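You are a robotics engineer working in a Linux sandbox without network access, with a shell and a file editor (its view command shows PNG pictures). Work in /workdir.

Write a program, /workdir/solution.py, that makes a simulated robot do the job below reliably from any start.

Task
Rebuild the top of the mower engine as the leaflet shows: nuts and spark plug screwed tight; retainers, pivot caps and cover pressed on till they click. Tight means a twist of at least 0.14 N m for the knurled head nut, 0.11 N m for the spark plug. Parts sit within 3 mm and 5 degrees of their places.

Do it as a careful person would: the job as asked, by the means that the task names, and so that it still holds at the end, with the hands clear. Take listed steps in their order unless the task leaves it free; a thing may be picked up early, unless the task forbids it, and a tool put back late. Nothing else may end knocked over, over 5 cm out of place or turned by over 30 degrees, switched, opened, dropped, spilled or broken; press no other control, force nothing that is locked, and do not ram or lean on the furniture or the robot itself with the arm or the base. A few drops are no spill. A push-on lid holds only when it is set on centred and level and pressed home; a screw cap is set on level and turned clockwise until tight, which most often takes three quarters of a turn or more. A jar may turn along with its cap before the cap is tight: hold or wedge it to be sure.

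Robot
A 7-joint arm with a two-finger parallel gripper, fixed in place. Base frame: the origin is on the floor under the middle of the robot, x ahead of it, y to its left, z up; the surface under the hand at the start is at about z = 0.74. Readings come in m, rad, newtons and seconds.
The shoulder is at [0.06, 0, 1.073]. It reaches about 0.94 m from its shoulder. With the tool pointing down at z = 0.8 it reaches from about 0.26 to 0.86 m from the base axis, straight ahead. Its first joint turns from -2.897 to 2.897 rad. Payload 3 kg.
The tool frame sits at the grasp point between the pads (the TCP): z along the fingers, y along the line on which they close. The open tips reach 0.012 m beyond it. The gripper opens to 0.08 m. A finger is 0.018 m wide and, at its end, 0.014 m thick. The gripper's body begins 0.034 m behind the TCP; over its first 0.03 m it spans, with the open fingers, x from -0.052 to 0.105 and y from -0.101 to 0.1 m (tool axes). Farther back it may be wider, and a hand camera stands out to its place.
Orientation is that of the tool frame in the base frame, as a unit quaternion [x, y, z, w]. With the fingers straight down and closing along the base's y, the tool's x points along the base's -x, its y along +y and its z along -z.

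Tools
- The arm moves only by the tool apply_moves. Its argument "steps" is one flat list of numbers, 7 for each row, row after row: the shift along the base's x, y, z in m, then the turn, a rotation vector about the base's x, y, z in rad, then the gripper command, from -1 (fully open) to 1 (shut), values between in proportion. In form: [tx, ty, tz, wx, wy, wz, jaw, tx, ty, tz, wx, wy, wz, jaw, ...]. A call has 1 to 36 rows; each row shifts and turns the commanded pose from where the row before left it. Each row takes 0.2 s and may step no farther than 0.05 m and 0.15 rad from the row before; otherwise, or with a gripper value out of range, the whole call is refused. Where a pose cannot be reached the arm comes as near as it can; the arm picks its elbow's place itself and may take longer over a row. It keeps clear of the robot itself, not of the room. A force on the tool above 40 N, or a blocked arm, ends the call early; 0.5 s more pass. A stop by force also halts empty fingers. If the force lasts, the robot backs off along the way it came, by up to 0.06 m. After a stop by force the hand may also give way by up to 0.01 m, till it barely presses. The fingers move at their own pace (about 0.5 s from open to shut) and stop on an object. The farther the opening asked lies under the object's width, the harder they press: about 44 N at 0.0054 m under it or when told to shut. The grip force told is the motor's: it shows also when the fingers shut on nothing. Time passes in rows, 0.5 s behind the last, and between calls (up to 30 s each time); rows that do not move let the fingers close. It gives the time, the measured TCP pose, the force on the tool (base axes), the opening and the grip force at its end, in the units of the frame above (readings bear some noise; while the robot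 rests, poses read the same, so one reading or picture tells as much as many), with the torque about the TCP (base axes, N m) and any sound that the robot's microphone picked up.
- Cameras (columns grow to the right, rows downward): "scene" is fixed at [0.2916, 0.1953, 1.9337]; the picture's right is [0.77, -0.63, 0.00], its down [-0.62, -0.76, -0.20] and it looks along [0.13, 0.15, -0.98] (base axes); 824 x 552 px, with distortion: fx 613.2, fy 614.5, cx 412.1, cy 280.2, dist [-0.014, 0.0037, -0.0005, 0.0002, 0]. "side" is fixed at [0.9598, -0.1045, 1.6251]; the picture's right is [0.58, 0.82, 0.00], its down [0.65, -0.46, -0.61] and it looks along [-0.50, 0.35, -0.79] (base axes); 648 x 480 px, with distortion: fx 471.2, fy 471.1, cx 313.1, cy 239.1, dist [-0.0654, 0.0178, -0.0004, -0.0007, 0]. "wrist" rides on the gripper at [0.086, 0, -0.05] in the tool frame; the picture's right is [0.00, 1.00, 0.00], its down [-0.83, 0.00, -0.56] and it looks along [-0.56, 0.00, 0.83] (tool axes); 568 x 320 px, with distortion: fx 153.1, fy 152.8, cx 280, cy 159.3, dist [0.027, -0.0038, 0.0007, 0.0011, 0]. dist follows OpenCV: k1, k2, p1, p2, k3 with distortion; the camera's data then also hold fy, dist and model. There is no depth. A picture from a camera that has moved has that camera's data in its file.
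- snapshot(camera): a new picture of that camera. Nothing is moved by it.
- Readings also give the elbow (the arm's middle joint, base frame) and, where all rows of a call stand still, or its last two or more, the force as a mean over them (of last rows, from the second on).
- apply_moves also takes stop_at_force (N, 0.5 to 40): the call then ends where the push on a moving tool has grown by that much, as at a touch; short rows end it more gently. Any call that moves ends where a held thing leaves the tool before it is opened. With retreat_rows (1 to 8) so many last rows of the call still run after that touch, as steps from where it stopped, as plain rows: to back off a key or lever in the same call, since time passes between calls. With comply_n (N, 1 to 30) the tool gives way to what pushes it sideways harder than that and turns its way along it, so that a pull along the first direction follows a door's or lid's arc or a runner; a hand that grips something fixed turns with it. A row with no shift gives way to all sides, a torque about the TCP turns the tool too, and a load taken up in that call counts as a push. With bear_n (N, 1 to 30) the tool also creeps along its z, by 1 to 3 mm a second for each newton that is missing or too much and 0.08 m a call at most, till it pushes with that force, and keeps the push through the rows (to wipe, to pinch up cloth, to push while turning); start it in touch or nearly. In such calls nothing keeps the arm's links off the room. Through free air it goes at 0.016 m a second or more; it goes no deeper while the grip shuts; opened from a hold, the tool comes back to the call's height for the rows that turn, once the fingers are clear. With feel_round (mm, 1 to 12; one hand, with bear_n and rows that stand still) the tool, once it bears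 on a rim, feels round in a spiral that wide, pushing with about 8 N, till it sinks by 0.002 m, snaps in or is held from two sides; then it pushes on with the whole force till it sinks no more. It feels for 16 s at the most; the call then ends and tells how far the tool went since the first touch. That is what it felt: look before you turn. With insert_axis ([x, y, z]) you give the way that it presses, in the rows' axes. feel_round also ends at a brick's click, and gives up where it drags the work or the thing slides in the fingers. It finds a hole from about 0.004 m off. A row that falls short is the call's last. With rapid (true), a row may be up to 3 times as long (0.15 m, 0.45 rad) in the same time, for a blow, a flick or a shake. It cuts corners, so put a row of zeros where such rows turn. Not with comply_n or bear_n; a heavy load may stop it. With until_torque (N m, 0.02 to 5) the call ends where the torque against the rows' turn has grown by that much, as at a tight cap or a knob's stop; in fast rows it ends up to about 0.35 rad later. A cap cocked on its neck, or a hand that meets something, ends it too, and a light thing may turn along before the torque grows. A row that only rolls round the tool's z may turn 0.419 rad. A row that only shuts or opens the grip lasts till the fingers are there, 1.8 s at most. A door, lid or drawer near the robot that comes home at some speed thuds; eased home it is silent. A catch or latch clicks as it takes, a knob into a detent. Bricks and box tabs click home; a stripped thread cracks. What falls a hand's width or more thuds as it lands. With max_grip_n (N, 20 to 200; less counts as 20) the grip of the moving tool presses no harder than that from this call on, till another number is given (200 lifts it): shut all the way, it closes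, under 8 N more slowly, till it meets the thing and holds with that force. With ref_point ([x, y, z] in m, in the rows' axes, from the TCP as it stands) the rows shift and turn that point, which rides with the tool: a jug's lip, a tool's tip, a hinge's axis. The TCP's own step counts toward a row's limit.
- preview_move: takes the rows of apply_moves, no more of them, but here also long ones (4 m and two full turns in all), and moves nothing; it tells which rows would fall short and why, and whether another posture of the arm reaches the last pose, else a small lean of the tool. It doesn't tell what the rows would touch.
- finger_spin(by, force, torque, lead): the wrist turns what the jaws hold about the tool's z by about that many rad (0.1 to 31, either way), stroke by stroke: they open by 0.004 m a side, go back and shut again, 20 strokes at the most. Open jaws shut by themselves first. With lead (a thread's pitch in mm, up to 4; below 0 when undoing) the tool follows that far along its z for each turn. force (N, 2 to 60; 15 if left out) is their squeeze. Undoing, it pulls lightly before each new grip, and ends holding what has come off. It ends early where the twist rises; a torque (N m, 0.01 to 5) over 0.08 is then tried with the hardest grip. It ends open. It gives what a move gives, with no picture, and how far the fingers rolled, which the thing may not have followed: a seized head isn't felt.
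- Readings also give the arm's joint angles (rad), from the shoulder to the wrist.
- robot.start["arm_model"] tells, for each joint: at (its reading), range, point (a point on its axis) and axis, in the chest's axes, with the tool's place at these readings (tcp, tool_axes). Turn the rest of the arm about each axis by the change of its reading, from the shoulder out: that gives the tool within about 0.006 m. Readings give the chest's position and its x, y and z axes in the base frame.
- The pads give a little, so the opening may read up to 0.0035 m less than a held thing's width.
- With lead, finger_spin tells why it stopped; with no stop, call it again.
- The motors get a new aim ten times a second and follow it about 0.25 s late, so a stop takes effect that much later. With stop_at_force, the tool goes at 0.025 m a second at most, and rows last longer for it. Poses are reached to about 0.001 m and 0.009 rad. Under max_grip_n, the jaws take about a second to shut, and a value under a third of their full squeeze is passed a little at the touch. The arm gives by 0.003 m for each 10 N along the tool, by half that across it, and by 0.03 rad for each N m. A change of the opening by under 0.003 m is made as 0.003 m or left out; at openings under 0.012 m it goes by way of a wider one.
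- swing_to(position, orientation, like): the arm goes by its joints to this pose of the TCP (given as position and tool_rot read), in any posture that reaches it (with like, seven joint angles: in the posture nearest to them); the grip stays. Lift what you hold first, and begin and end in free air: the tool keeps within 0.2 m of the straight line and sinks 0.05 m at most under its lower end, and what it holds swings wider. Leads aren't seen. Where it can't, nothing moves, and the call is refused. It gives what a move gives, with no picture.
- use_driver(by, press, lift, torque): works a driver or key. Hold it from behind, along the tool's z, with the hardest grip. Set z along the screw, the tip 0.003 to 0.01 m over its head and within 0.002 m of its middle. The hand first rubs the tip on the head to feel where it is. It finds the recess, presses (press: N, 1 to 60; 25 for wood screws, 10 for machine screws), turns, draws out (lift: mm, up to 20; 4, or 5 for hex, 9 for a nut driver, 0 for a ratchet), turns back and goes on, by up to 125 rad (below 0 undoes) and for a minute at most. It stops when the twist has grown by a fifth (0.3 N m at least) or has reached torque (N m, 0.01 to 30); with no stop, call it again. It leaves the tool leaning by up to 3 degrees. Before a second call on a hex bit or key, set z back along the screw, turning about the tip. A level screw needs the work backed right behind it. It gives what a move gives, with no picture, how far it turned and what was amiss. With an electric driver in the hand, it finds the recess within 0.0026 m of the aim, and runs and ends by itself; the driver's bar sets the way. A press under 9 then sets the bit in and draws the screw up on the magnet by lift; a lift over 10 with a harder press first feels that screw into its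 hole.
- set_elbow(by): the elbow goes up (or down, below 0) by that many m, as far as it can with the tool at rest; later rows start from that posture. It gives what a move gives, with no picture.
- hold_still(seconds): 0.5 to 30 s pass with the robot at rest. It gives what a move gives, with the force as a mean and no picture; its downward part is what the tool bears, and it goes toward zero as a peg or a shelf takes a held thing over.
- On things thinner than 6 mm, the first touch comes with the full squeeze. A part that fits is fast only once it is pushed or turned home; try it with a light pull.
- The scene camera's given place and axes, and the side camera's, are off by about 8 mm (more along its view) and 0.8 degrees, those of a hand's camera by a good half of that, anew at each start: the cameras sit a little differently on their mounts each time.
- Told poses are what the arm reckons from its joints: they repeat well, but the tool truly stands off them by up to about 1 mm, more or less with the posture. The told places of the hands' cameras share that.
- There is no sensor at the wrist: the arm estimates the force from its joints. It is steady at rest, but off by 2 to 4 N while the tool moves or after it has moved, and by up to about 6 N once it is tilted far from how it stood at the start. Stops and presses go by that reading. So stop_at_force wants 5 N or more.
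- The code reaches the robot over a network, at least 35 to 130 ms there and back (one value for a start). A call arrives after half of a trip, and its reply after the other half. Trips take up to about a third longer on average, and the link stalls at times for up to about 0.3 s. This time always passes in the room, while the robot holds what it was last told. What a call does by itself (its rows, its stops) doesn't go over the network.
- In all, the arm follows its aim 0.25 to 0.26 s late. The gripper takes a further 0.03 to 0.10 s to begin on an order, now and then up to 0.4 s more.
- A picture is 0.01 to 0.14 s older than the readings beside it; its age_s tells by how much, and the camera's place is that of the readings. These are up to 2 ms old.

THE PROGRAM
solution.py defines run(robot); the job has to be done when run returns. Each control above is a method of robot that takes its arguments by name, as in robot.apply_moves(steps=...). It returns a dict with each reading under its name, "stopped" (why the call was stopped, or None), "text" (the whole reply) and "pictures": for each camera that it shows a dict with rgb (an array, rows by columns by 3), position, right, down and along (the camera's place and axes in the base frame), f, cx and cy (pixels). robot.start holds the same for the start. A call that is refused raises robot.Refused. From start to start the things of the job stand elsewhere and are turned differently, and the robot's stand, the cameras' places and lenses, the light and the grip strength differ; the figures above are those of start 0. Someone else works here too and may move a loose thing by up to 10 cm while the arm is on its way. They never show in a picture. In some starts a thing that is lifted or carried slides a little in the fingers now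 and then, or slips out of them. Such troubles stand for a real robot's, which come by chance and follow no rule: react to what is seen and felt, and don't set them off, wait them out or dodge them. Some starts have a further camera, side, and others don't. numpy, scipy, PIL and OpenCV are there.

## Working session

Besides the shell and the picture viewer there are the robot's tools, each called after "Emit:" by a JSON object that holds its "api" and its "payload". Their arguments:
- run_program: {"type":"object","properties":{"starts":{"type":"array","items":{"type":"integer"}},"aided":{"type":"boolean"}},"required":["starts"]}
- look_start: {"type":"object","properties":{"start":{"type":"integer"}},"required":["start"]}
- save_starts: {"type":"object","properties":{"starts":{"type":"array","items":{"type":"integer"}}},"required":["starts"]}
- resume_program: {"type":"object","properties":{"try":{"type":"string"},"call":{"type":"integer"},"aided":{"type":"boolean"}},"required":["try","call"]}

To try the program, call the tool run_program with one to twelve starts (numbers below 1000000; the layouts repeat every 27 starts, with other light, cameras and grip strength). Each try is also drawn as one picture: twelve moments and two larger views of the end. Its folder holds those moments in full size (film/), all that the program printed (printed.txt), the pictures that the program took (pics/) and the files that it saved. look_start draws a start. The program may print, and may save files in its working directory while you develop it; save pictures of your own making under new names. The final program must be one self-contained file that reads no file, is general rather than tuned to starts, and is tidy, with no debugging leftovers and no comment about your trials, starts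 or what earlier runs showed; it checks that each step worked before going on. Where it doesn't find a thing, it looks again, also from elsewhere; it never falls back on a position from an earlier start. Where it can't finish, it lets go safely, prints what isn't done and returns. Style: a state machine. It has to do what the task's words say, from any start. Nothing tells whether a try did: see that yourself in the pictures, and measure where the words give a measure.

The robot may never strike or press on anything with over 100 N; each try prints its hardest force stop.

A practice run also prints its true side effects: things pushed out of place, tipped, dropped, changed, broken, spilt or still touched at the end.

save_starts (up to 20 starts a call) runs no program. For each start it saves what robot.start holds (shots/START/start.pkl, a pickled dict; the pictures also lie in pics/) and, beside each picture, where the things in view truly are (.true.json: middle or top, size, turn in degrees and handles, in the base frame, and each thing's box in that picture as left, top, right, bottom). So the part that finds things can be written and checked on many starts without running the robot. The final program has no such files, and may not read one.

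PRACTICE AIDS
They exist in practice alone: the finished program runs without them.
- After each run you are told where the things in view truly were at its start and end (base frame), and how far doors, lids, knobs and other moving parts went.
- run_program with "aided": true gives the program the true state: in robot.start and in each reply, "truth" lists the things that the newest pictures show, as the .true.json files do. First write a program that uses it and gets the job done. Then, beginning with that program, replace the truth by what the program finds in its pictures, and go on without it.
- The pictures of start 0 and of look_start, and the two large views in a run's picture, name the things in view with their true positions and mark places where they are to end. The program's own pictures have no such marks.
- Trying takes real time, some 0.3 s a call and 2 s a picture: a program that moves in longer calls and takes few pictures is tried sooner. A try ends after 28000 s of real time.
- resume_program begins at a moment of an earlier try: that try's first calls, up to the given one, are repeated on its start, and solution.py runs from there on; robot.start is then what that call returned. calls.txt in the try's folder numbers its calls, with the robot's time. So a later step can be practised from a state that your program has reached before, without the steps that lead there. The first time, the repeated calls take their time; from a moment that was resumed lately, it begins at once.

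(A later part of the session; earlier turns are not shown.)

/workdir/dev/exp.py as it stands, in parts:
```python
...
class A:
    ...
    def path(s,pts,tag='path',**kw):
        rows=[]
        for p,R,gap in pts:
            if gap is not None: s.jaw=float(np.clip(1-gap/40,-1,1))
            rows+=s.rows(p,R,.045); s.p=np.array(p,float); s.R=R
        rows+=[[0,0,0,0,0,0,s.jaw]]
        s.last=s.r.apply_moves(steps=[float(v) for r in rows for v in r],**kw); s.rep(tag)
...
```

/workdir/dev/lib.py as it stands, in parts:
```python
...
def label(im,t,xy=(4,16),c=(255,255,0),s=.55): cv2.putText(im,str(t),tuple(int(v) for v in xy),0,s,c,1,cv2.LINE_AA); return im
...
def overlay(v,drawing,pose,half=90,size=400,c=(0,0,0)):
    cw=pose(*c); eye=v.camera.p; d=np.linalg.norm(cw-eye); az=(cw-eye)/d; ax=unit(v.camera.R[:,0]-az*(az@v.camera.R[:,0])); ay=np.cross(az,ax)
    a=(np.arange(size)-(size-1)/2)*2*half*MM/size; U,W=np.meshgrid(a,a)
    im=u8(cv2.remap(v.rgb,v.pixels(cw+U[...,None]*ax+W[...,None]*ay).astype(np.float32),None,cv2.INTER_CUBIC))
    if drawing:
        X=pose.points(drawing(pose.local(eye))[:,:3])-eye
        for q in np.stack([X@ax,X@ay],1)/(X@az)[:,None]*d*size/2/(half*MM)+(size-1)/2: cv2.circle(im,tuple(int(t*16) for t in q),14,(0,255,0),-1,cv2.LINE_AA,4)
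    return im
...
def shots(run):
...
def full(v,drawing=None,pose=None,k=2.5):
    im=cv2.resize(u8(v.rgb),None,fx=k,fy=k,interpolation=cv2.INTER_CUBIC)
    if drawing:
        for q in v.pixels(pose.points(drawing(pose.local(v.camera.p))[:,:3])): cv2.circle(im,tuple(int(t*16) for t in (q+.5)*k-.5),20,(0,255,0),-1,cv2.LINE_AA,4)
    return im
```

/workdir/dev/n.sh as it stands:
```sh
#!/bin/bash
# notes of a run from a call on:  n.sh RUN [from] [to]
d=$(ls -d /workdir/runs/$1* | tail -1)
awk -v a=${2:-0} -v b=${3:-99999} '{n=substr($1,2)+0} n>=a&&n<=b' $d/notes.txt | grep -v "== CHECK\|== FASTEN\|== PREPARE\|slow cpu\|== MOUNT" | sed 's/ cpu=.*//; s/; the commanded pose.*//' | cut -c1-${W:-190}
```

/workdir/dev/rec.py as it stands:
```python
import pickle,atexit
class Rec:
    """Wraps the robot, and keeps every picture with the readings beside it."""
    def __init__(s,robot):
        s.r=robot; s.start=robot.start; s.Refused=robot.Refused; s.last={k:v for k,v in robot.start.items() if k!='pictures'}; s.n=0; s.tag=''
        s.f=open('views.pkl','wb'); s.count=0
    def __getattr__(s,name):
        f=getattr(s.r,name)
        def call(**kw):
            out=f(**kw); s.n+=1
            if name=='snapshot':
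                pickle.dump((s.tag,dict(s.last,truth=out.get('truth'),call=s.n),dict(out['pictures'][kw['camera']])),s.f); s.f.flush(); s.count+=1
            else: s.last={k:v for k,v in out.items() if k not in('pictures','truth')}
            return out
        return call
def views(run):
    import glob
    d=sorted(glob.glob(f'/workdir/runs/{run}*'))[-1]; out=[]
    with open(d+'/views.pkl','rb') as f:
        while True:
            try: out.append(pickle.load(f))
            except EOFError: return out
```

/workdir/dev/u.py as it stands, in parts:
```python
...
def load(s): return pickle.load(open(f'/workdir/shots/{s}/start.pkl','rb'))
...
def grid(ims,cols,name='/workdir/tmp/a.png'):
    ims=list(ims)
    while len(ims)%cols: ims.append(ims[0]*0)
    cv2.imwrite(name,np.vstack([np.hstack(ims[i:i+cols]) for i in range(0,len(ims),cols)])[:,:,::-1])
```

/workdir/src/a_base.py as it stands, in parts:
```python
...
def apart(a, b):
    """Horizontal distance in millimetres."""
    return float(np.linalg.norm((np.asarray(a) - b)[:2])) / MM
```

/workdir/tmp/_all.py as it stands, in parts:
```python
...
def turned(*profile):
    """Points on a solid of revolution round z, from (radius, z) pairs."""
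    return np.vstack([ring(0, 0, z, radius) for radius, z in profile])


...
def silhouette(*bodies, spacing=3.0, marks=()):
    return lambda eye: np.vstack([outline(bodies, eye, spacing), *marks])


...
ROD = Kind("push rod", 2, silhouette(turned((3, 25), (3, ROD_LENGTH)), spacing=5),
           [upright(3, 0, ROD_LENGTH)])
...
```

Emit:
{"api": "run_program", "payload": {"starts": [0,1,2,4,5,7,8,9], "aided": true}}

```text
start 0: the program ran to its end; ended at 1874 s after 1098 calls; force stops 0; side effects: none; picture: runs/051_start0/film.png
truly, at the start (base frame, m): copper head gasket middle [0.352, 0.639, 0.755], turned -45.0 degrees; cylinder head middle [0.282, 0.479, 0.78], turned 61.0 degrees; push rod middle [0.792, 0.309, 0.808], turned -55.0 degrees; valve spring middle [0.792, 0.112, 0.75], turned -63.0 degrees; rocker arm middle [0.493, 0.662, 0.745], turned -95.0 degrees; push rod middle [0.821, 0.265, 0.808], turned -55.0 degrees; valve spring middle [0.622, 0.263, 0.75], turned -72.0 degrees; rocker arm middle [0.112, 0.561, 0.745], turned -97.0 degrees; knurled head nut middle [0.645, 0.06, 0.749], turned 83.0 degrees; knurled head nut middle [0.571, 0.204, 0.749], turned 74.0 degrees; knurled head nut middle [0.703, 0.12, 0.749], turned -41.0 degrees; knurled head nut middle [0.389, 0.279, 0.749], turned 146.0 degrees; spark plug middle [0.472, 0.281, 0.75], turned -160.0 degrees; spring retainer middle [0.594, 0.497, 0.744], turned -80.0 degrees; spring retainer middle [0.773, 0.195, 0.744], turned 91.0 degrees; red pivot cap middle [0.69, 0.368, 0.748], turned 101.0 degrees
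truly, at the end (base frame, m): copper head gasket middle [0.492, 0.422, 0.901], turned -45.0 degrees; cylinder head middle [0.493, 0.422, 0.942], turned -45.0 degrees; push rod middle [0.536, 0.443, 0.903], turned -29.0 degrees; valve spring middle [0.476, 0.427, 0.945], turned 26.0 degrees; rocker arm middle [0.494, 0.446, 0.971], turned 136.0 degrees; push rod middle [0.513, 0.465, 0.903], turned -33.0 degrees; valve spring middle [0.499, 0.405, 0.945], turned -157.0 degrees; rocker arm middle [0.517, 0.423, 0.971], turned 136.0 degrees; knurled head nut middle [0.429, 0.426, 0.944], turned -153.0 degrees; knurled head nut middle [0.496, 0.358, 0.944], turned -147.0 degrees; knurled head nut middle [0.543, 0.404, 0.944], turned 147.0 degrees; knurled head nut middle [0.475, 0.472, 0.944], turned -78.0 degrees; spark plug middle [0.462, 0.391, 0.958], turned -174.0 degrees; spring retainer middle [0.475, 0.427, 0.96], turned -95.0 degrees; spring retainer middle [0.498, 0.404, 0.96], turned 70.0 degrees; red pivot cap middle [0.517, 0.423, 0.978], turned 60.0 degrees
Trouble: the arm was stopped on its way.
Trouble: a move was refused (row 1 steps farther than a row can; nothing moved).
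Trouble: the push rod does not go into its hole.
Trouble: the push rod does not go into its hole.
Trouble: there is no free way up.
Trouble: there is no free way up.
The engine's top is rebuilt.

start 1: the program ran to its end; ended at 1808 s after 1062 calls; force stops 0; side effects: none; picture: runs/051_start1/film.png
truly, at the start (base frame, m): copper head gasket middle [0.602, 0.422, 0.755], turned -98.0 degrees; cylinder head middle [0.445, 0.407, 0.78], turned -93.0 degrees; push rod middle [0.645, -0.057, 0.808], turned -82.0 degrees; valve spring middle [0.63, -0.195, 0.75], turned 171.0 degrees; rocker arm middle [0.379, 0.65, 0.745], turned -133.0 degrees; push rod middle [0.651, -0.109, 0.808], turned -82.0 degrees; valve spring middle [0.474, -0.031, 0.75], turned -6.0 degrees; rocker arm middle [0.42, 0.261, 0.745], turned 174.0 degrees; knurled head nut middle [0.56, 0.028, 0.749], turned 115.0 degrees; knurled head nut middle [0.552, -0.074, 0.749], turned -113.0 degrees; knurled head nut middle [0.475, -0.227, 0.749], turned -165.0 degrees; knurled head nut middle [0.349, 0.083, 0.749], turned 63.0 degrees; spark plug middle [0.697, 0.106, 0.75], turned 115.0 degrees; spring retainer middle [0.364, 0.142, 0.744], turned 81.0 degrees; spring retainer middle [0.409, 0.097, 0.744], turned 92.0 degrees; red pivot cap middle [0.557, -0.209, 0.748], turned 95.0 degrees
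truly, at the end (base frame, m): copper head gasket middle [0.548, 0.201, 0.901], turned -90.0 degrees; cylinder head middle [0.548, 0.201, 0.942], turned -90.0 degrees; push rod middle [0.592, 0.184, 0.903], turned -76.0 degrees; valve spring middle [0.537, 0.218, 0.945], turned 173.0 degrees; rocker arm middle [0.565, 0.184, 0.971], turned 92.0 degrees; push rod middle [0.592, 0.217, 0.903], turned -74.0 degrees; valve spring middle [0.538, 0.185, 0.945], turned -52.0 degrees; rocker arm middle [0.564, 0.217, 0.971], turned 91.0 degrees; knurled head nut middle [0.504, 0.248, 0.944], turned -135.0 degrees; knurled head nut middle [0.57, 0.248, 0.944], turned -1.0 degrees; knurled head nut middle [0.504, 0.152, 0.944], turned -47.0 degrees; knurled head nut middle [0.57, 0.152, 0.944], turned -164.0 degrees; spark plug middle [0.504, 0.201, 0.958], turned 171.0 degrees; spring retainer middle [0.538, 0.217, 0.96], turned 116.0 degrees; spring retainer middle [0.538, 0.185, 0.96], turned -13.0 degrees; red pivot cap middle [0.565, 0.185, 0.978], turned -159.0 degrees
Trouble: the arm was stopped on its way.
Trouble: there is no free way up.
Trouble: the push rod does not go into its hole.
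The engine's top is rebuilt.

start 2: the simulator could not run this start; take another

start 4: the program ran to its end; ended at 777 s after 380 calls; force stops 0; side effects: none; picture: runs/051_start4/film.png
truly, at the start (base frame, m): copper head gasket middle [0.244, 0.627, 0.755], turned -58.0 degrees; cylinder head middle [0.17, 0.448, 0.78], turned -127.0 degrees; push rod middle [0.606, 0.213, 0.808], turned -50.0 degrees; valve spring middle [0.332, 0.27, 0.75], turned 159.0 degrees; rocker arm middle [0.146, 0.718, 0.745], turned -90.0 degrees; push rod middle [0.638, 0.172, 0.808], turned -50.0 degrees; valve spring middle [0.383, 0.134, 0.75], turned 82.0 degrees; rocker arm middle [0.079, 0.527, 0.745], turned -57.0 degrees; knurled head nut middle [0.459, 0.089, 0.749], turned 25.0 degrees; knurled head nut middle [0.405, 0.199, 0.749], turned -5.0 degrees; knurled head nut middle [0.601, 0.391, 0.749], turned -139.0 degrees; knurled head nut middle [0.567, 0.045, 0.749], turned -4.0 degrees; spark plug middle [0.459, 0.517, 0.75], turned -12.0 degrees; spring retainer middle [0.742, 0.386, 0.744], turned 114.0 degrees; spring retainer middle [0.471, 0.143, 0.744], turned 146.0 degrees; red pivot cap middle [0.778, 0.241, 0.748], turned 175.0 degrees
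truly, at the end (base frame, m): copper head gasket middle [0.387, 0.388, 0.901], turned -45.0 degrees; cylinder head middle [0.527, 0.287, 0.797], turned -140.0 degrees; push rod middle [0.604, 0.215, 0.808], turned -51.0 degrees; valve spring middle [0.332, 0.27, 0.75], turned 159.0 degrees; rocker arm middle [0.14, 0.44, 0.745], turned 169.0 degrees; push rod middle [0.637, 0.171, 0.808], turned -50.0 degrees; valve spring middle [0.383, 0.134, 0.75], turned 82.0 degrees; rocker arm middle [0.079, 0.527, 0.745], turned -57.0 degrees; knurled head nut middle [0.459, 0.089, 0.749], turned 25.0 degrees; knurled head nut middle [0.405, 0.199, 0.749], turned -5.0 degrees; knurled head nut middle [0.601, 0.391, 0.749], turned -139.0 degrees; knurled head nut middle [0.567, 0.045, 0.749], turned -4.0 degrees; spark plug middle [0.459, 0.517, 0.75], turned -12.0 degrees; spring retainer middle [0.742, 0.386, 0.744], turned 114.0 degrees; spring retainer middle [0.471, 0.143, 0.744], turned 146.0 degrees; red pivot cap middle [0.778, 0.241, 0.748], turned 175.0 degrees
Trouble: the head does not go down over the studs.
Trouble: the head does not go down over the studs.
Trouble: the head does not go down over the studs.
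Trouble: a swing was stopped.
Trouble: the head keeps moving.
Trouble: the head keeps moving.
Trouble: the head keeps moving.
Trouble: the head cannot be reached.
Not done: head, nut, nut, nut, nut, spark plug, spring, spring, retainer, retainer, push rod, push rod, rocker, rocker, pivot cap, pivot cap, cover.

start 5: the program ran to its end; ended at 755 s after 251 calls; force stops 0; side effects: none; picture: runs/051_start5/film.png
truly, at the start (base frame, m): copper head gasket middle [0.745, 0.125, 0.755], turned -90.0 degrees; cylinder head middle [0.587, 0.19, 0.78], turned -56.0 degrees; push rod middle [0.719, -0.414, 0.808], turned -95.0 degrees; valve spring middle [0.552, -0.259, 0.75], turned -64.0 degrees; rocker arm middle [0.577, 0.053, 0.745], turned 72.0 degrees; push rod middle [0.713, -0.466, 0.808], turned -95.0 degrees; valve spring middle [0.505, -0.244, 0.75], turned -97.0 degrees; rocker arm middle [0.556, 0.324, 0.745], turned 80.0 degrees; knurled head nut middle [0.595, -0.253, 0.749], turned 114.0 degrees; knurled head nut middle [0.645, -0.385, 0.749], turned -179.0 degrees; knurled head nut middle [0.531, -0.337, 0.749], turned 115.0 degrees; knurled head nut middle [0.531, -0.55, 0.749], turned 135.0 degrees; spark plug middle [0.59, -0.073, 0.75], turned 178.0 degrees; spring retainer middle [0.628, -0.49, 0.744], turned -158.0 degrees; spring retainer middle [0.807, -0.279, 0.744], turned -19.0 degrees; red pivot cap middle [0.821, -0.207, 0.748], turned -1.0 degrees
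truly, at the end (base frame, m): copper head gasket middle [0.697, -0.1, 0.901], turned -90.0 degrees; cylinder head middle [0.587, 0.19, 0.78], turned -56.0 degrees; push rod middle [0.719, -0.414, 0.808], turned -95.0 degrees; valve spring middle [0.552, -0.259, 0.75], turned -64.0 degrees; rocker arm middle [0.577, 0.053, 0.745], turned 72.0 degrees; push rod middle [0.713, -0.466, 0.808], turned -95.0 degrees; valve spring middle [0.505, -0.244, 0.75], turned -97.0 degrees; rocker arm middle [0.556, 0.324, 0.745], turned 80.0 degrees; knurled head nut middle [0.595, -0.253, 0.749], turned 114.0 degrees; knurled head nut middle [0.645, -0.385, 0.749], turned -179.0 degrees; knurled head nut middle [0.531, -0.337, 0.749], turned 115.0 degrees; knurled head nut middle [0.531, -0.55, 0.749], turned 135.0 degrees; spark plug middle [0.727, 0.3, 0.75], turned 174.0 degrees; spring retainer middle [0.628, -0.49, 0.744], turned -158.0 degrees; spring retainer middle [0.807, -0.279, 0.744], turned -19.0 degrees; red pivot cap middle [0.821, -0.207, 0.748], turned -1.0 degrees
Trouble: the pivot cap cannot be reached.
Trouble: the pivot cap cannot be reached.
Trouble: the pivot cap cannot be reached.
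Trouble: the pivot cap cannot be reached.
Trouble: the pivot cap cannot be reached.
Trouble: the pivot cap cannot be reached.
Trouble: the pivot cap cannot be reached.
Trouble: the pivot cap cannot be reached.
Not done: head, nut, nut, nut, nut, spark plug, spring, spring, retainer, retainer, push rod, push rod, rocker, rocker, pivot cap, pivot cap, cover.

start 7: the program ran to its end; ended at 2566 s after 1542 calls; force stops 0; side effects: eng cover on the floor; picture: runs/051_start7/film.png
truly, at the start (base frame, m): copper head gasket middle [0.219, 0.649, 0.755], turned -54.0 degrees; cylinder head middle [0.056, 0.56, 0.78], turned -17.0 degrees; push rod middle [0.599, 0.321, 0.808], turned -39.0 degrees; valve spring middle [0.496, 0.193, 0.75], turned -144.0 degrees; rocker arm middle [0.022, 0.799, 0.745], turned -59.0 degrees; push rod middle [0.639, 0.287, 0.808], turned -39.0 degrees; valve spring middle [0.19, 0.338, 0.75], turned -84.0 degrees; rocker arm middle [0.165, 0.797, 0.745], turned -50.0 degrees; knurled head nut middle [0.348, 0.28, 0.749], turned -128.0 degrees; knurled head nut middle [0.176, 0.401, 0.749], turned 161.0 degrees; knurled head nut middle [0.568, 0.238, 0.749], turned 146.0 degrees; knurled head nut middle [0.596, 0.207, 0.749], turned -75.0 degrees; spark plug middle [0.483, 0.491, 0.75], turned -111.0 degrees; spring retainer middle [0.297, 0.284, 0.744], turned -127.0 degrees; spring retainer middle [0.667, 0.233, 0.744], turned 15.0 degrees; red pivot cap middle [0.237, 0.35, 0.748], turned 122.0 degrees
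truly, at the end (base frame, m): copper head gasket middle [0.315, 0.458, 0.901], turned -45.0 degrees; cylinder head middle [0.316, 0.458, 0.942], turned -45.0 degrees; push rod middle [0.358, 0.478, 0.903], turned -29.0 degrees; valve spring middle [0.297, 0.463, 0.945], turned -52.0 degrees; rocker arm middle [0.34, 0.459, 0.971], turned 135.0 degrees; push rod middle [0.336, 0.501, 0.903], turned -58.0 degrees; valve spring middle [0.32, 0.44, 0.945], turned -84.0 degrees; rocker arm middle [0.317, 0.483, 0.971], turned 136.0 degrees; knurled head nut middle [0.366, 0.44, 0.944], turned -25.0 degrees; knurled head nut middle [0.298, 0.508, 0.944], turned -89.0 degrees; knurled head nut middle [0.252, 0.461, 0.944], turned -89.0 degrees; knurled head nut middle [0.32, 0.393, 0.944], turned 0.0 degrees; spark plug middle [0.285, 0.427, 0.958], turned -161.0 degrees; spring retainer middle [0.32, 0.44, 0.96], turned -167.0 degrees; spring retainer middle [0.298, 0.463, 0.96], turned -64.0 degrees; red pivot cap middle [0.339, 0.459, 0.978], turned -151.0 degrees
Trouble: the gasket does not go over the studs.
Trouble: the push rod does not go into its hole.
Trouble: the push rod does not go into its hole.
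Trouble: the arm was stopped on its way.
Trouble: the cover is not where it was.
Trouble: no cover is in sight.
Trouble: no cover is in sight.
Trouble: no cover is in sight.
Trouble: no cover is in sight.
Trouble: no cover is in sight.
Trouble: no cover is in sight.
Not done: cover.

start 8: the program ran to its end; ended at 1255 s after 741 calls; force stops 2, the hardest at 54 N; side effects: none; picture: runs/051_start8/film.png
truly, at the start (base frame, m): copper head gasket middle [0.5, 0.654, 0.755], turned -97.0 degrees; cylinder head middle [0.295, 0.591, 0.78], turned -85.0 degrees; push rod middle [0.495, 0.126, 0.808], turned -71.0 degrees; valve spring middle [0.63, 0.381, 0.75], turned 129.0 degrees; rocker arm middle [0.392, 0.641, 0.745], turned 15.0 degrees; push rod middle [0.51, 0.076, 0.808], turned -71.0 degrees; valve spring middle [0.315, 0.323, 0.75], turned -33.0 degrees; rocker arm middle [0.656, 0.436, 0.745], turned -109.0 degrees; knurled head nut middle [0.31, 0.187, 0.749], turned -180.0 degrees; knurled head nut middle [0.584, 0.337, 0.749], turned -119.0 degrees; knurled head nut middle [0.388, -0.028, 0.749], turned -100.0 degrees; knurled head nut middle [0.609, 0.167, 0.749], turned -116.0 degrees; spark plug middle [0.601, 0.262, 0.75], turned 27.0 degrees; spring retainer middle [0.335, 0.25, 0.744], turned -14.0 degrees; spring retainer middle [0.337, -0.053, 0.744], turned 31.0 degrees; red pivot cap middle [0.335, 0.042, 0.748], turned 14.0 degrees
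truly, at the end (base frame, m): copper head gasket middle [0.447, 0.399, 0.901], turned -90.0 degrees; cylinder head middle [0.448, 0.4, 0.942], turned -90.0 degrees; push rod middle [0.495, 0.126, 0.808], turned -71.0 degrees; valve spring middle [0.63, 0.381, 0.75], turned 129.0 degrees; rocker arm middle [0.677, -0.201, 0.745], turned -108.0 degrees; push rod middle [0.51, 0.076, 0.808], turned -71.0 degrees; valve spring middle [0.315, 0.323, 0.75], turned -33.0 degrees; rocker arm middle [0.656, 0.436, 0.745], turned -109.0 degrees; knurled head nut middle [0.47, 0.352, 0.944], turned -55.0 degrees; knurled head nut middle [0.404, 0.448, 0.944], turned 8.0 degrees; knurled head nut middle [0.404, 0.352, 0.944], turned -5.0 degrees; knurled head nut middle [0.47, 0.448, 0.944], turned -2.0 degrees; spark plug middle [0.404, 0.4, 0.962], turned 135.0 degrees; spring retainer middle [0.335, 0.25, 0.744], turned -14.0 degrees; spring retainer middle [0.337, -0.053, 0.744], turned 31.0 degrees; red pivot cap middle [0.335, 0.042, 0.748], turned 14.0 degrees
Trouble: there is no free way up.
Trouble: the arm was stopped on its way.
Trouble: there is no free way up.
Trouble: the arm fell short of its goal.
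Trouble: there is no free way up.
Trouble: there is no free way up.
Trouble: there is no free way up.
Trouble: the arm was stopped on its way.
Trouble: there is no free way up.
Trouble: there is no free way up.
Trouble: there is no free way up.
Trouble: the arm fell short of its goal.
Not done: spark plug, spring, spring, retainer, retainer, push rod, push rod, rocker, rocker, pivot cap, pivot cap, cover.

start 9: the program ran to its end; ended at 280 s after 148 calls; force stops 0; side effects: none; picture: runs/051_start9/film.png
truly, at the start (base frame, m): copper head gasket middle [0.533, 0.176, 0.755], turned -79.0 degrees; cylinder head middle [0.364, 0.159, 0.78], turned -87.0 degrees; push rod middle [0.546, -0.356, 0.808], turned -89.0 degrees; valve spring middle [0.485, -0.241, 0.75], turned -3.0 degrees; rocker arm middle [0.649, 0.096, 0.745], turned -96.0 degrees; push rod middle [0.546, -0.409, 0.808], turned -89.0 degrees; valve spring middle [0.389, -0.338, 0.75], turned 164.0 degrees; rocker arm middle [0.583, 0.465, 0.745], turned 134.0 degrees; knurled head nut middle [0.339, -0.302, 0.749], turned -1.0 degrees; knurled head nut middle [0.36, -0.153, 0.749], turned -87.0 degrees; knurled head nut middle [0.4, -0.421, 0.749], turned 173.0 degrees; knurled head nut middle [0.361, -0.473, 0.749], turned -94.0 degrees; spark plug middle [0.426, -0.294, 0.75], turned 140.0 degrees; spring retainer middle [0.645, -0.373, 0.744], turned 100.0 degrees; spring retainer middle [0.463, -0.428, 0.744], turned -1.0 degrees; red pivot cap middle [0.343, -0.072, 0.748], turned -42.0 degrees
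truly, at the end (base frame, m): copper head gasket middle [0.527, 0.216, 0.755], turned -80.0 degrees; cylinder head middle [0.364, 0.159, 0.78], turned -87.0 degrees; push rod middle [0.546, -0.356, 0.808], turned -89.0 degrees; valve spring middle [0.485, -0.241, 0.75], turned -3.0 degrees; rocker arm middle [0.649, 0.096, 0.745], turned -96.0 degrees; push rod middle [0.546, -0.409, 0.808], turned -89.0 degrees; valve spring middle [0.389, -0.338, 0.75], turned 164.0 degrees; rocker arm middle [0.583, 0.465, 0.745], turned 134.0 degrees; knurled head nut middle [0.339, -0.302, 0.749], turned -1.0 degrees; knurled head nut middle [0.36, -0.153, 0.749], turned -87.0 degrees; knurled head nut middle [0.4, -0.421, 0.749], turned 173.0 degrees; knurled head nut middle [0.361, -0.473, 0.749], turned -94.0 degrees; spark plug middle [0.426, -0.294, 0.75], turned 140.0 degrees; spring retainer middle [0.645, -0.373, 0.744], turned 100.0 degrees; spring retainer middle [0.463, -0.428, 0.744], turned -1.0 degrees; red pivot cap middle [0.343, -0.072, 0.748], turned -42.0 degrees
Trouble: the gasket is out of reach.
Trouble: the gasket is out of reach.
Trouble: the gasket is out of reach.
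Trouble: the gasket is out of reach.
Trouble: the gasket is out of reach.
Trouble: the gasket is out of reach.
Trouble: the gasket is out of reach.
Trouble: the gasket is out of reach.
Not done: gasket, head, nut, nut, nut, nut, spark plug, spring, spring, retainer, retainer, push rod, push rod, rocker, rocker, pivot cap, pivot cap, cover.
```

```bash
cd /workdir; cat > dev/t.sh <<'E'
#!/bin/bash
# notes before each trouble:  t.sh RUN [lines] [max troubles]
d=$(ls -d /workdir/runs/$1* | tail -1)
grep -v "== \|stall\|torque grew\|slow cpu" $d/notes.txt | sed 's/; the commanded pose.*//' | grep -m ${3:-99} -B${2:-3} "TROUBLE" | cut -c1-${W:-170}
E
chmod +x dev/t.sh; for s in 0 1; do echo "#### $s"; dev/t.sh 051_start$s 3; done; echo "#### 4"; dev/t.sh 051_start4 5 5; echo "#### 7"; dev/t.sh 051_start7 3 5
```

```text
#### 0
[133 v23 t235] sight retainer match=0.81 seen=1.00 share=0.66 moved=0.22
[138 v23 t242] grip retainer gap=18.2 force=43.9 miss=(0.00,-0.00,0.20) cost=9.0
[139 v23 t243] !! {'stopped': 'stopped in row 4: the held thing left the tool
[139 v23 t243] TROUBLE the arm was stopped on its way 
--
[337 v33 t568] lower above=9.1 off=(-0.42,0.13) force=(-1.30,0.40,1.20)
[338 v33 t570] lower above=9.1 off=(-0.42,0.13) force=(-1.20,0.30,1.20)
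[341 v33 t579] pull risen=0.00 force=(-5.7,-0.56,-6.2)
[358 v33 t610] TROUBLE a move was refused (row 1 steps farther than a row can; nothing moved) 
--
[909 v61 t1504] lower above=95.0 off=(-0.41,-0.11) force=(-0.20,-0.80,0.40)
[910 v61 t1505] lower above=94.9 off=(-0.14,0.18) force=(-0.80,-1.30,1.60)
[911 v61 t1522] feel above=94.1 off=(-1.19,2.3,-94.1) clicked=0
[912 v61 t1524] TROUBLE the push rod does not go into its hole 
--
[938 v65 t1574] lower above=95.3 off=(-16.7,0.03) force=(-0.70,-1.20,0.80)
[939 v65 t1575] lower above=95.3 off=(-16.7,0.03) force=(-0.10,-0.70,1.60)
[940 v65 t1592] feel above=95.0 off=(-18.2,-1.49,-93.2) clicked=0
[941 v65 t1593] TROUBLE the push rod does not go into its hole 
--
[1026 v75 t1743] inspect rocker None 0 match=0.84 seen=1.00 at=(0.33,0.52,0.00) turn=-0.24 share=0.85
[1030 v76 t1752] sight pivot cap match=0.96 seen=1.00 share=0.96 moved=0.92
[1035 v76 t1759] grip pivot cap gap=13.5 force=43.9 miss=(0.04,0.00,-0.00) cost=0.00
[1037 v76 t1766] TROUBLE there is no free way up 
[1039 v76 t1775] TROUBLE there is no free way up 
#### 1
[69 v15 t134] sight cover match=0.96 seen=1.00 share=0.84 moved=0.36
[73 v15 t140] grip cover gap=66.9 force=34.8 miss=(-0.18,-0.00,0.20) cost=0.00
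[74 v15 t141] !! {'stopped': 'stopped in row 4: the held thing left the tool
[74 v15 t141] TROUBLE the arm was stopped on its way 
--
[420 v34 t720] inspect nut None 0 match=0.79 seen=1.00 at=(0.32,0.16,0.00) turn=0.00 share=0.83
[424 v35 t731] sight nut match=0.97 seen=1.00 share=0.96 moved=3.0
[428 v35 t737] grip nut gap=16.0 force=35.0 miss=(-0.43,0.00,-0.10) cost=0.00
[430 v35 t744] TROUBLE there is no free way up 
--
[910 v64 t1531] lower above=95.4 off=(-0.39,-0.33) force=(1.40,-0.90,2.1)
[911 v64 t1533] lower above=95.3 off=(-0.49,-0.24) force=(1.40,-1.00,1.30)
[912 v64 t1550] feel above=95.3 off=(-1.28,2.6,-95.3) clicked=0
[913 v64 t1551] TROUBLE the push rod does not go into its hole 
#### 4
[173 v25 t316] load head held=0.22 match=0.52 seen=0.72 slide=5.7
[176 v25 t324] lower above=5.8 off=(-0.86,-0.08) force=(-2.5,-1.90,-3.5)
[177 v25 t325] lower above=5.8 off=(-1.14,-0.08) force=(-0.60,-1.10,-3.7)
[178 v25 t332] !! {'stopped': 'stopped in row 10: it sank and bears again, or is held from two sides
[178 v25 t332] feel above=5.7 off=(-1.29,0.49,-5.7) clicked=0
[179 v25 t333] TROUBLE the head does not go down over the studs 
[182 v26 t337] load head held=0.21 match=0.59 seen=0.72 slide=5.3
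[186 v26 t342] lower above=47.5 off=(-0.15,-0.35) force=(-1.90,-3.3,-3.9)
[187 v26 t344] lower above=46.2 off=(-0.36,-0.85) force=(-2.7,-2.4,-5.1)
[188 v26 t364] feel above=5.6 off=(-0.43,-0.36,-5.6) clicked=0
[189 v26 t365] TROUBLE the head does not go down over the studs 
[192 v27 t369] load head held=0.26 match=0.45 seen=0.73 slide=5.8
[195 v27 t377] lower above=5.9 off=(-0.51,-0.14) force=(0.70,-1.30,-5.1)
[196 v27 t378] lower above=5.6 off=(-0.36,-0.28) force=(-4.0,-6.7,-0.30)
[197 v27 t384] !! {'stopped': 'stopped in row 10: it sank and bears again, or is held from two sides
[197 v27 t384] feel above=5.4 off=(-0.94,0.56,-5.4) clicked=0
[198 v27 t385] TROUBLE the head does not go down over the studs 
[201 v27 t393] !! {'stopped': 'the held thing left the tool
[201 v27 t393] TROUBLE a swing was stopped 
--
[223 v35 t437] search head moved=1.20
[225 v36 t440] sight head match=0.33 seen=0.98 share=0.65 moved=3.1
[227 v37 t443] search head moved=1.36
[229 v38 t447] sight head match=0.36 seen=0.98 share=0.67 moved=0.98
[231 v39 t450] search head moved=0.50
[231 v39 t450] TROUBLE the head keeps moving 
#### 7
[163 v21 t280] gasket stop x=-0.74 y=-2.3 above=43.4
[165 v21 t283] gasket stop x=0.74 y=-2.3 above=43.4
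[169 v21 t288] gasket stop x=1.94 y=-1.41 above=43.4
[169 v21 t288] TROUBLE the gasket does not go over the studs 
--
[962 v58 t1571] lower above=95.5 off=(-0.25,-0.14) force=(-1.10,-0.90,0.20)
[963 v58 t1572] lower above=95.5 off=(-0.25,-0.14) force=(-1.40,-1.40,0.20)
[964 v58 t1589] feel above=95.1 off=(-2.0,0.34,-95.1) clicked=0
[965 v58 t1591] TROUBLE the push rod does not go into its hole 
--
[995 v62 t1647] lower above=95.7 off=(-0.60,-0.39) force=(-2.7,-1.20,2.3)
[996 v62 t1648] lower above=95.7 off=(-0.25,-0.46) force=(-0.50,-1.40,2.1)
[997 v62 t1665] feel above=95.4 off=(-0.12,1.80,-95.4) clicked=0
[998 v62 t1666] TROUBLE the push rod does not go into its hole 
--
[1140 v79 t1910] sight cover match=0.96 seen=1.00 share=0.86 moved=0.19
[1147 v79 t1920] grip cover gap=66.8 force=33.5 miss=(-0.21,-0.00,-0.10) cost=0.00
[1149 v79 t1923] !! {'stopped': 'stopped in row 6: the held thing left the tool
[1149 v79 t1923] TROUBLE the arm was stopped on its way 
[1153 v80 t1930] sight cover match=0.40 seen=1.00 share=0.00 moved=7.5
[1155 v81 t1935] TROUBLE the cover is not where it was 
```

```bash
cd /workdir; echo "#### 8"; dev/t.sh 051_start8 4 3; echo "#### 9"; dev/t.sh 051_start9 7 2; echo "### 5";  dev/t.sh 051_start5 6 1; grep -h "slow cpu" runs/051_*/notes.txt | sed 's/.*cpu=//' | sort -n | tail -5
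```

```text
#### 8
[176 v24 t324] gasket stop x=-0.60 y=1.04 above=58.0
[179 v24 t328] gasket stop x=-1.20 y=0.00 above=57.7
[185 v24 t339] !! {'out of reach, approached as far as the arm can': 'row 6 (row 6: the arm is stretched; short by 0.006 m and 0.0 rad)'}
[186 v24 t340] !! {'out of reach, approached as far as the arm can': 'row 4 (row 4: the arm is stretched; short by 0.003 m and 0.0 rad)'}
[186 v24 t340] TROUBLE there is no free way up 
[190 v24 t347] !! {'stopped': 'stopped in row 2: the force on the tool passed its limit at 54 N (the readings are from after the stop)
[190 v24 t347] TROUBLE the arm was stopped on its way 
[192 v24 t350] !! {'out of reach, approached as far as the arm can': 'row 8 (row 8: the arm is stretched; short by 0.004 m and 0.0 rad)'}
[193 v24 t352] !! {'out of reach, approached as far as the arm can': 'row 5 (row 5: the arm is stretched; short by 0.004 m and 0.0 rad)'}
[193 v24 t352] TROUBLE there is no free way up 
#### 9
[24 v6 t43] calibrate match=0.90 mount=(-2.7,-0.21,10.0,-0.71,10.2,-16.9) z=900.1
[54 v15 t105] sight gasket match=0.90 seen=1.00 share=0.74 moved=0.70
[54 v15 t105] offset left=(-34.5,0.00,0.00) yaw=0.00
[57 v15 t110] gasket touch above=0.40
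[61 v16 t117] measure gasket match=0.84 seen=1.00 at=(-6.5,1.40,0.75) turn=(0.04,-13.3,-1.02)
[61 v16 t117] measure gasket's stand match=0.82 seen=0.60 at=(-0.43,-2.0,0.00) turn=(0.00,0.00,-0.16)
[61 v16 t117] offset left=(6.3,-3.3,0.00) yaw=-0.86
[61 v16 t117] TROUBLE the gasket is out of reach 
[65 v17 t123] measure gasket match=0.82 seen=1.00 at=(-0.13,-0.17,-0.15) turn=(-0.06,-0.02,-0.22)
[65 v17 t123] measure gasket's stand match=0.82 seen=0.60 at=(-0.15,-0.09,0.00) turn=(0.00,0.00,-0.08)
[65 v17 t123] offset left=(6.2,-3.2,0.00) yaw=-1.01
[65 v17 t123] TROUBLE the gasket is out of reach 
### 5
[137 v30 t285] sight spark plug match=0.47 seen=1.00 share=0.22 moved=1.90
[141 v31 t293] search spark plug moved=1.16
[145 v32 t308] sight spark plug match=0.66 seen=1.00 share=0.20 moved=2.5
[151 v32 t317] grip spark plug gap=69.2 force=31.1 miss=(0.22,-0.00,0.03) cost=40.4
[160 v32 t337] relocate pivot cap at=(108.3,131.8,-160.0)
[164 v33 t350] search pivot cap moved=0.00
[164 v33 t350] TROUBLE the pivot cap cannot be reached 
43.7 effort=20
44.8 effort=20
44.9 effort=20
45.0 effort=20
54.1 effort=1684
```

```bash
cd /workdir; cat > tmp/v1.py <<'E'
import sys; sys.path.insert(0,'/workdir/dev')
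from lib import *
ims=[]
for run,ks in (('051_start0',(60,61,62,63,64,65,66,67)),('051_start1',(63,64,65)),('051_start7',(57,58,59,61,62,63))):
  V=shots(run)
  for i in ks:
    v=V[i]
    if v.load: pose=v.hand@v.load.pose; d=lambda eye:silhouette(turned((3,0),(3,126)),spacing=6)(eye); ims.append(label(overlay(v,d,pose,75,330,(0,0,55)),f'{run[4:]} {i} {v.tag[:18]}',s=.45))
    elif 'sight' in v.tag or 'view_near' in v.tag:
        t=min([t for t in v.things if t.kind is ROD and t not in v.mounted],key=lambda t:apart(t.pose.p,v.hand.p)); ims.append(label(overlay(v,ROD.drawing,t.pose,75,330,(0,0,85)),f'{run[4:]} {i} {v.tag[:18]}',s=.45))
    else: print(run,i,v.tag)
grid(ims,5)
E
python tmp/v1.py; dev/n.sh 051_start0 895 960 | grep -v "== "; dev/n.sh 051_start7 950 1010 | grep -v "== "
```

```text
051_start0 63 inspect on_check run run
051_start0 67 inspect on_check run run
[896 v60 t1481] sight push rod match=0.92 seen=1.00 share=1.00 moved=5.8
[901 v60 t1488] grip push rod gap=5.0 force=43.9 miss=(-0.26,-0.00,0.22) cost=0.00
[907 v61 t1499] head match=0.61 seen=0.35 at=(0.87,0.74,35.6) yaw=1.32
[909 v61 t1504] lower above=95.0 off=(-0.41,-0.11) force=(-0.20,-0.80,0.40)
[910 v61 t1505] lower above=94.9 off=(-0.14,0.18) force=(-0.80,-1.30,1.60)
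[911 v61 t1522] feel above=94.1 off=(-1.19,2.3,-94.1) clicked=0
[912 v61 t1524] TROUBLE the push rod does not go into its hole 
[915 v62 t1528] head match=0.54 seen=0.36 at=(0.52,0.73,35.8) yaw=0.95
[918 v62 t1542] lower above=-1.28 off=(0.75,0.07) force=(-0.20,-2.8,0.10)
[921 v63 t1544] inspect push rod None 0 match=0.75 seen=1.00 at=(0.37,1.43,0.00) turn=-1.35 share=0.00
[925 v64 t1551] sight push rod match=0.96 seen=1.00 share=1.00 moved=6.9
[929 v64 t1557] grip push rod gap=4.6 force=43.7 miss=(-0.07,0.00,-0.11) cost=5.0
[935 v65 t1567] head match=0.70 seen=0.29 at=(0.74,0.79,35.4) yaw=1.88
[938 v65 t1574] lower above=95.3 off=(-16.7,0.03) force=(-0.70,-1.20,0.80)
[939 v65 t1575] lower above=95.3 off=(-16.7,0.03) force=(-0.10,-0.70,1.60)
[940 v65 t1592] feel above=95.0 off=(-18.2,-1.49,-93.2) clicked=0
[941 v65 t1593] TROUBLE the push rod does not go into its hole 
[944 v66 t1598] head match=0.55 seen=0.28 at=(1.11,1.09,35.7) yaw=1.39
[947 v66 t1611] lower above=-0.03 off=(0.39,-0.45) force=(0.40,-0.20,2.0)
[950 v67 t1614] inspect push rod None 0 match=0.57 seen=1.00 at=(0.37,-1.36,0.00) turn=4.8 share=0.00
[950 v67 t1614] relocate rocker at=(-367.9,-159.4,-160.0)
[954 v68 t1622] sight rocker match=0.77 seen=1.00 share=0.79 moved=1.23
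[958 v68 t1628] grip rocker gap=15.2 force=43.9 miss=(-0.33,-0.00,-0.40) cost=7.7
[953 v57 t1554] grip push rod gap=4.9 force=32.4 miss=(-0.08,0.00,-0.11) cost=0.00
[959 v58 t1565] head match=0.59 seen=0.33 at=(-0.53,0.72,35.7) yaw=0.34
[962 v58 t1571] lower above=95.5 off=(-0.25,-0.14) force=(-1.10,-0.90,0.20)
[963 v58 t1572] lower above=95.5 off=(-0.25,-0.14) force=(-1.40,-1.40,0.20)
[964 v58 t1589] feel above=95.1 off=(-2.0,0.34,-95.1) clicked=0
[965 v58 t1591] TROUBLE the push rod does not go into its hole 
[970 v59 t1599] head match=0.41 seen=0.33 at=(-0.39,0.56,35.5) yaw=0.03
[973 v59 t1611] lower above=16.6 off=(0.32,0.15) force=(-2.0,-0.20,0.60)
[974 v59 t1612] lower above=13.0 off=(0.67,-0.06) force=(-0.50,-1.50,0.00)
[975 v59 t1614] lower above=12.5 off=(0.60,0.01) force=(-3.4,-2.1,1.60)
[978 v60 t1617] inspect push rod None 0 match=0.79 seen=1.00 at=(0.31,-0.93,0.00) turn=2.8 share=0.00
[982 v61 t1624] sight push rod match=1.00 seen=1.00 share=1.00 moved=5.7
[987 v61 t1631] grip push rod gap=4.9 force=32.6 miss=(-0.02,-0.00,0.06) cost=0.00
[993 v62 t1642] head match=0.60 seen=0.29 at=(-0.42,0.63,35.4) yaw=0.11
[995 v62 t1647] lower above=95.7 off=(-0.60,-0.39) force=(-2.7,-1.20,2.3)
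[996 v62 t1648] lower above=95.7 off=(-0.25,-0.46) force=(-0.50,-1.40,2.1)
[997 v62 t1665] feel above=95.4 off=(-0.12,1.80,-95.4) clicked=0
[998 v62 t1666] TROUBLE the push rod does not go into its hole 
[1001 v63 t1671] head match=0.68 seen=0.27 at=(-0.05,1.69,35.7) yaw=1.38
[1005 v63 t1686] lower above=-0.04 off=(0.46,0.11) force=(-1.10,-0.70,1.40)
[1008 v64 t1688] inspect push rod None 0 match=0.74 seen=1.00 at=(0.43,-0.71,0.00) turn=-0.28 share=0.00
[1008 v64 t1688] relocate rocker at=(-449.3,44.0,-160.0)
```

View /workdir/tmp/a.png

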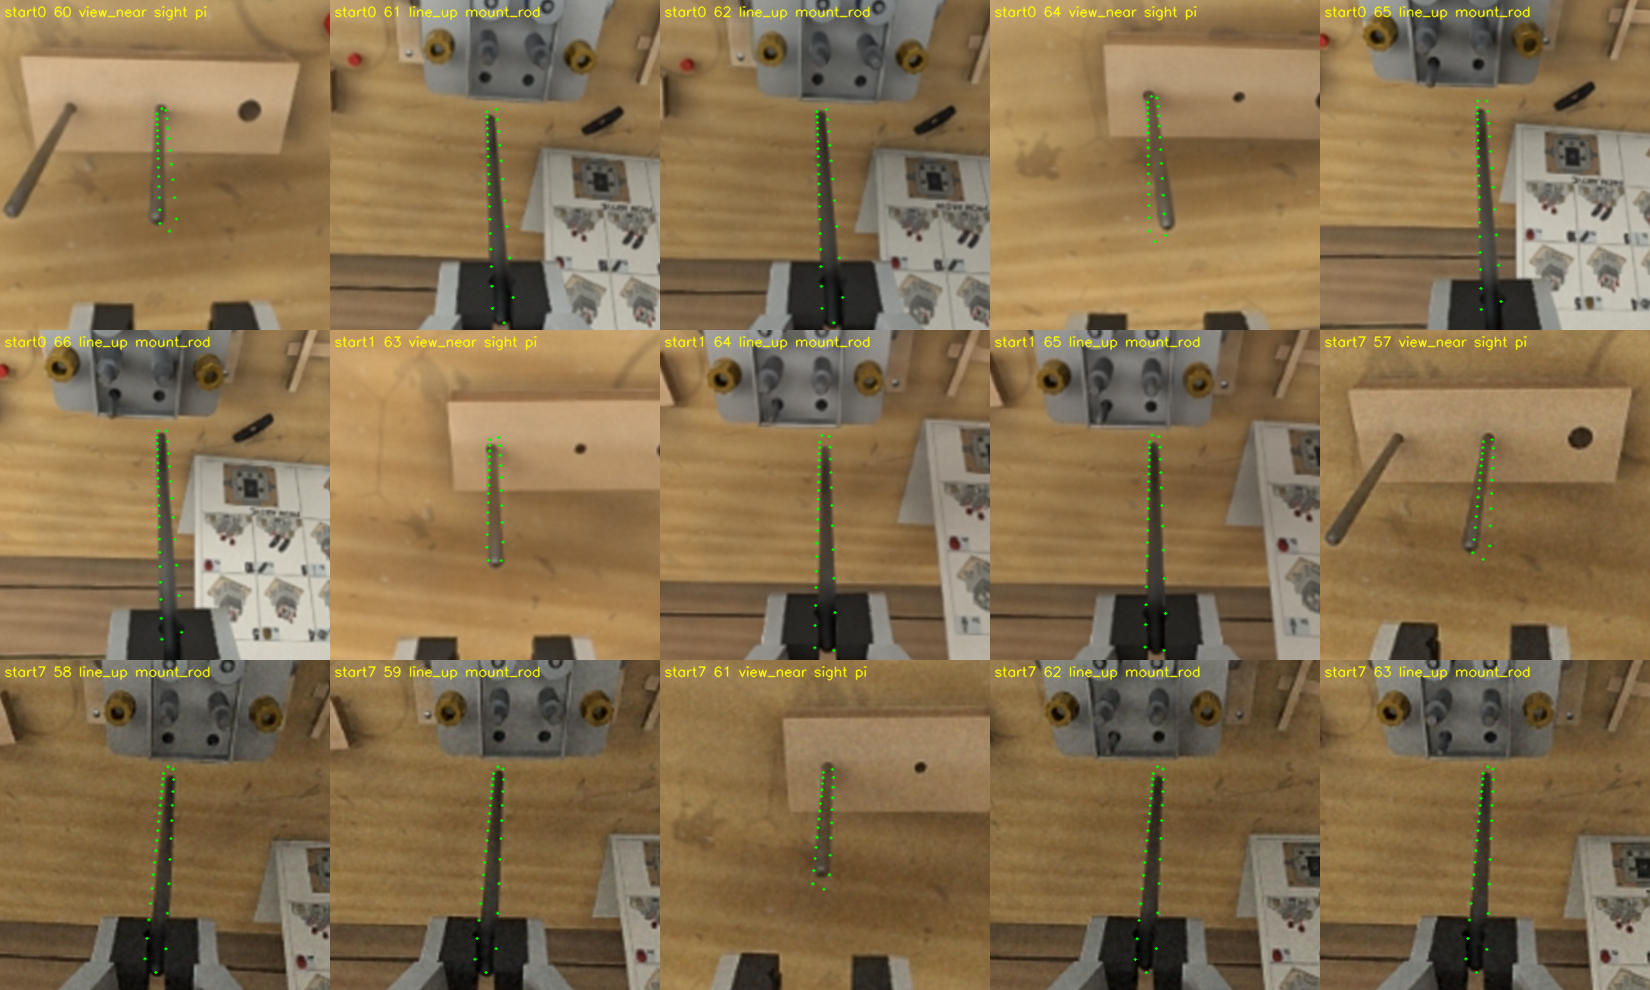

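```bash
cd /workdir; grep -h -E "^(1147|1148|1149|1150) " runs/051_start7/trace.txt | cut -c1-260; grep -h -E "^(199|200|201) " runs/051_start4/trace.txt | cut -c1-230;  grep -h -E "^(73|74) " runs/051_start1/trace.txt | cut -c1-200; grep -h -E "^(138|139) " runs/051_start0/trace.txt | cut -c1-200; cat > tmp/v1.py <<'E'
import sys; sys.path.insert(0,'/workdir/dev')
from lib import *
V=shots('051_start7'); W=shots('051_start4'); X=shots('051_start8'); Y=shots('051_start9')
ims=[label(full(v,k=1.4),t) for v,t in ((V[79],'7 cover'),(V[81],'7 search'),(W[35],'4 head'),(X[24],'8 gasket'),(V[21],'7 gasket'),(Y[16],'9'))]
grid(ims,2)
E
python tmp/v1.py
```

```text
1147 apply_moves n1  t1919.7 p[-0.0926, 0.6842, 0.7903] F[-1.5, -2.2, 2.4] T[0.27, -0.22, -0.03] g0.0668 33.5 q[1.805, 0.843, -0.016, 1.548, 0.016, 0.75, -0.319] 
1148 apply_moves n6  t1921.4 p[-0.0929, 0.6838, 0.84] F[-0.1, 1.1, -1.0] T[-0.13, 0.1, 0.05] g0.0668 32.5 q[1.796, 0.749, -0.007, 1.573, 0.009, 0.82, -0.316] 
1149 apply_moves n11  t1923.4 p[-0.0926, 0.6836, 0.9807] F[-0.3, -1.3, 1.1] T[0.06, 0.13, -0.05] g0.0 25.3 q[1.806, 0.55, -0.019, 1.522, 0.012, 1.066, -0.318] {'stopped': 'stopped in row 6: the held thing left the tool; the commanded pose is now the measured o
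1150 apply_moves n1  t1924.4 p[-0.0928, 0.6836, 0.9806] F[-0.2, -1.6, 1.3] T[0.09, 0.14, -0.05] g0.008 0.0 q[1.806, 0.55, -0.019, 1.522, 0.012, 1.066, -0.318] 
199 apply_moves n12 {'stop_at_force': 20} t388.3 p[0.3877, 0.3853, 1.0002] F[-0.6, -2.4, -6.7] T[0.15, -0.07, -0.12] g0.0598 38.6 q[0.707, -0.035, 0.159, 2.306, 0.009, 0.871, -3.06] 
200 apply_moves n7  t390.5 p[0.3882, 0.385, 1.1119] F[-1.7, -0.6, -4.4] T[-0.02, -0.15, -0.04] g0.0598 39.9 q[0.7, -0.155, 0.157, 2.138, 0.028, 1.159, -3.075] 
201 swing_to n0  t392.8 p[0.5308, 0.2978, 1.1243] F[4.1, -4.5, 0.9] T[0.28, 0.5, 0.05] g0.0 30.0 q[0.508, -0.009, 0.056, 1.941, 0.012, 1.208, -2.183] {'stopped': 'the held thing left the tool; the commanded pose is now the measure
73 apply_moves n1  t139.9 p[0.5911, 0.5563, 0.79] F[-0.3, -0.5, 1.4] T[0.08, -0.08, 0.18] g0.0669 34.8 q[0.787, 1.086, 0.037, 1.091, -0.042, 0.963, 1.093] 
74 apply_moves n6  t141.2 p[0.5906, 0.5568, 0.8354] F[1.3, -0.2, 0.4] T[0.02, 0.13, -0.03] g0.0 25.5 q[0.787, 1.005, 0.037, 1.114, -0.04, 1.026, 1.093] {'stopped': 'stopped in row 4: the held thing le
138 apply_moves n1  t242.1 p[0.5958, 0.4975, 0.7562] F[0.2, 0.0, -0.2] T[0.03, 0.01, -0.06] g0.0182 43.9 q[0.705, 1.34, 0.07, 0.661, -0.007, 1.449, -2.934] 
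139 apply_moves n6  t243.3 p[0.5965, 0.4976, 0.8048] F[-0.6, -0.5, -0.4] T[0.07, -0.07, -0.21] g0.0 34.5 q[0.696, 1.216, 0.079, 0.766, -0.012, 1.468, -2.929] {'stopped': 'stopped in row 4: the held th
```

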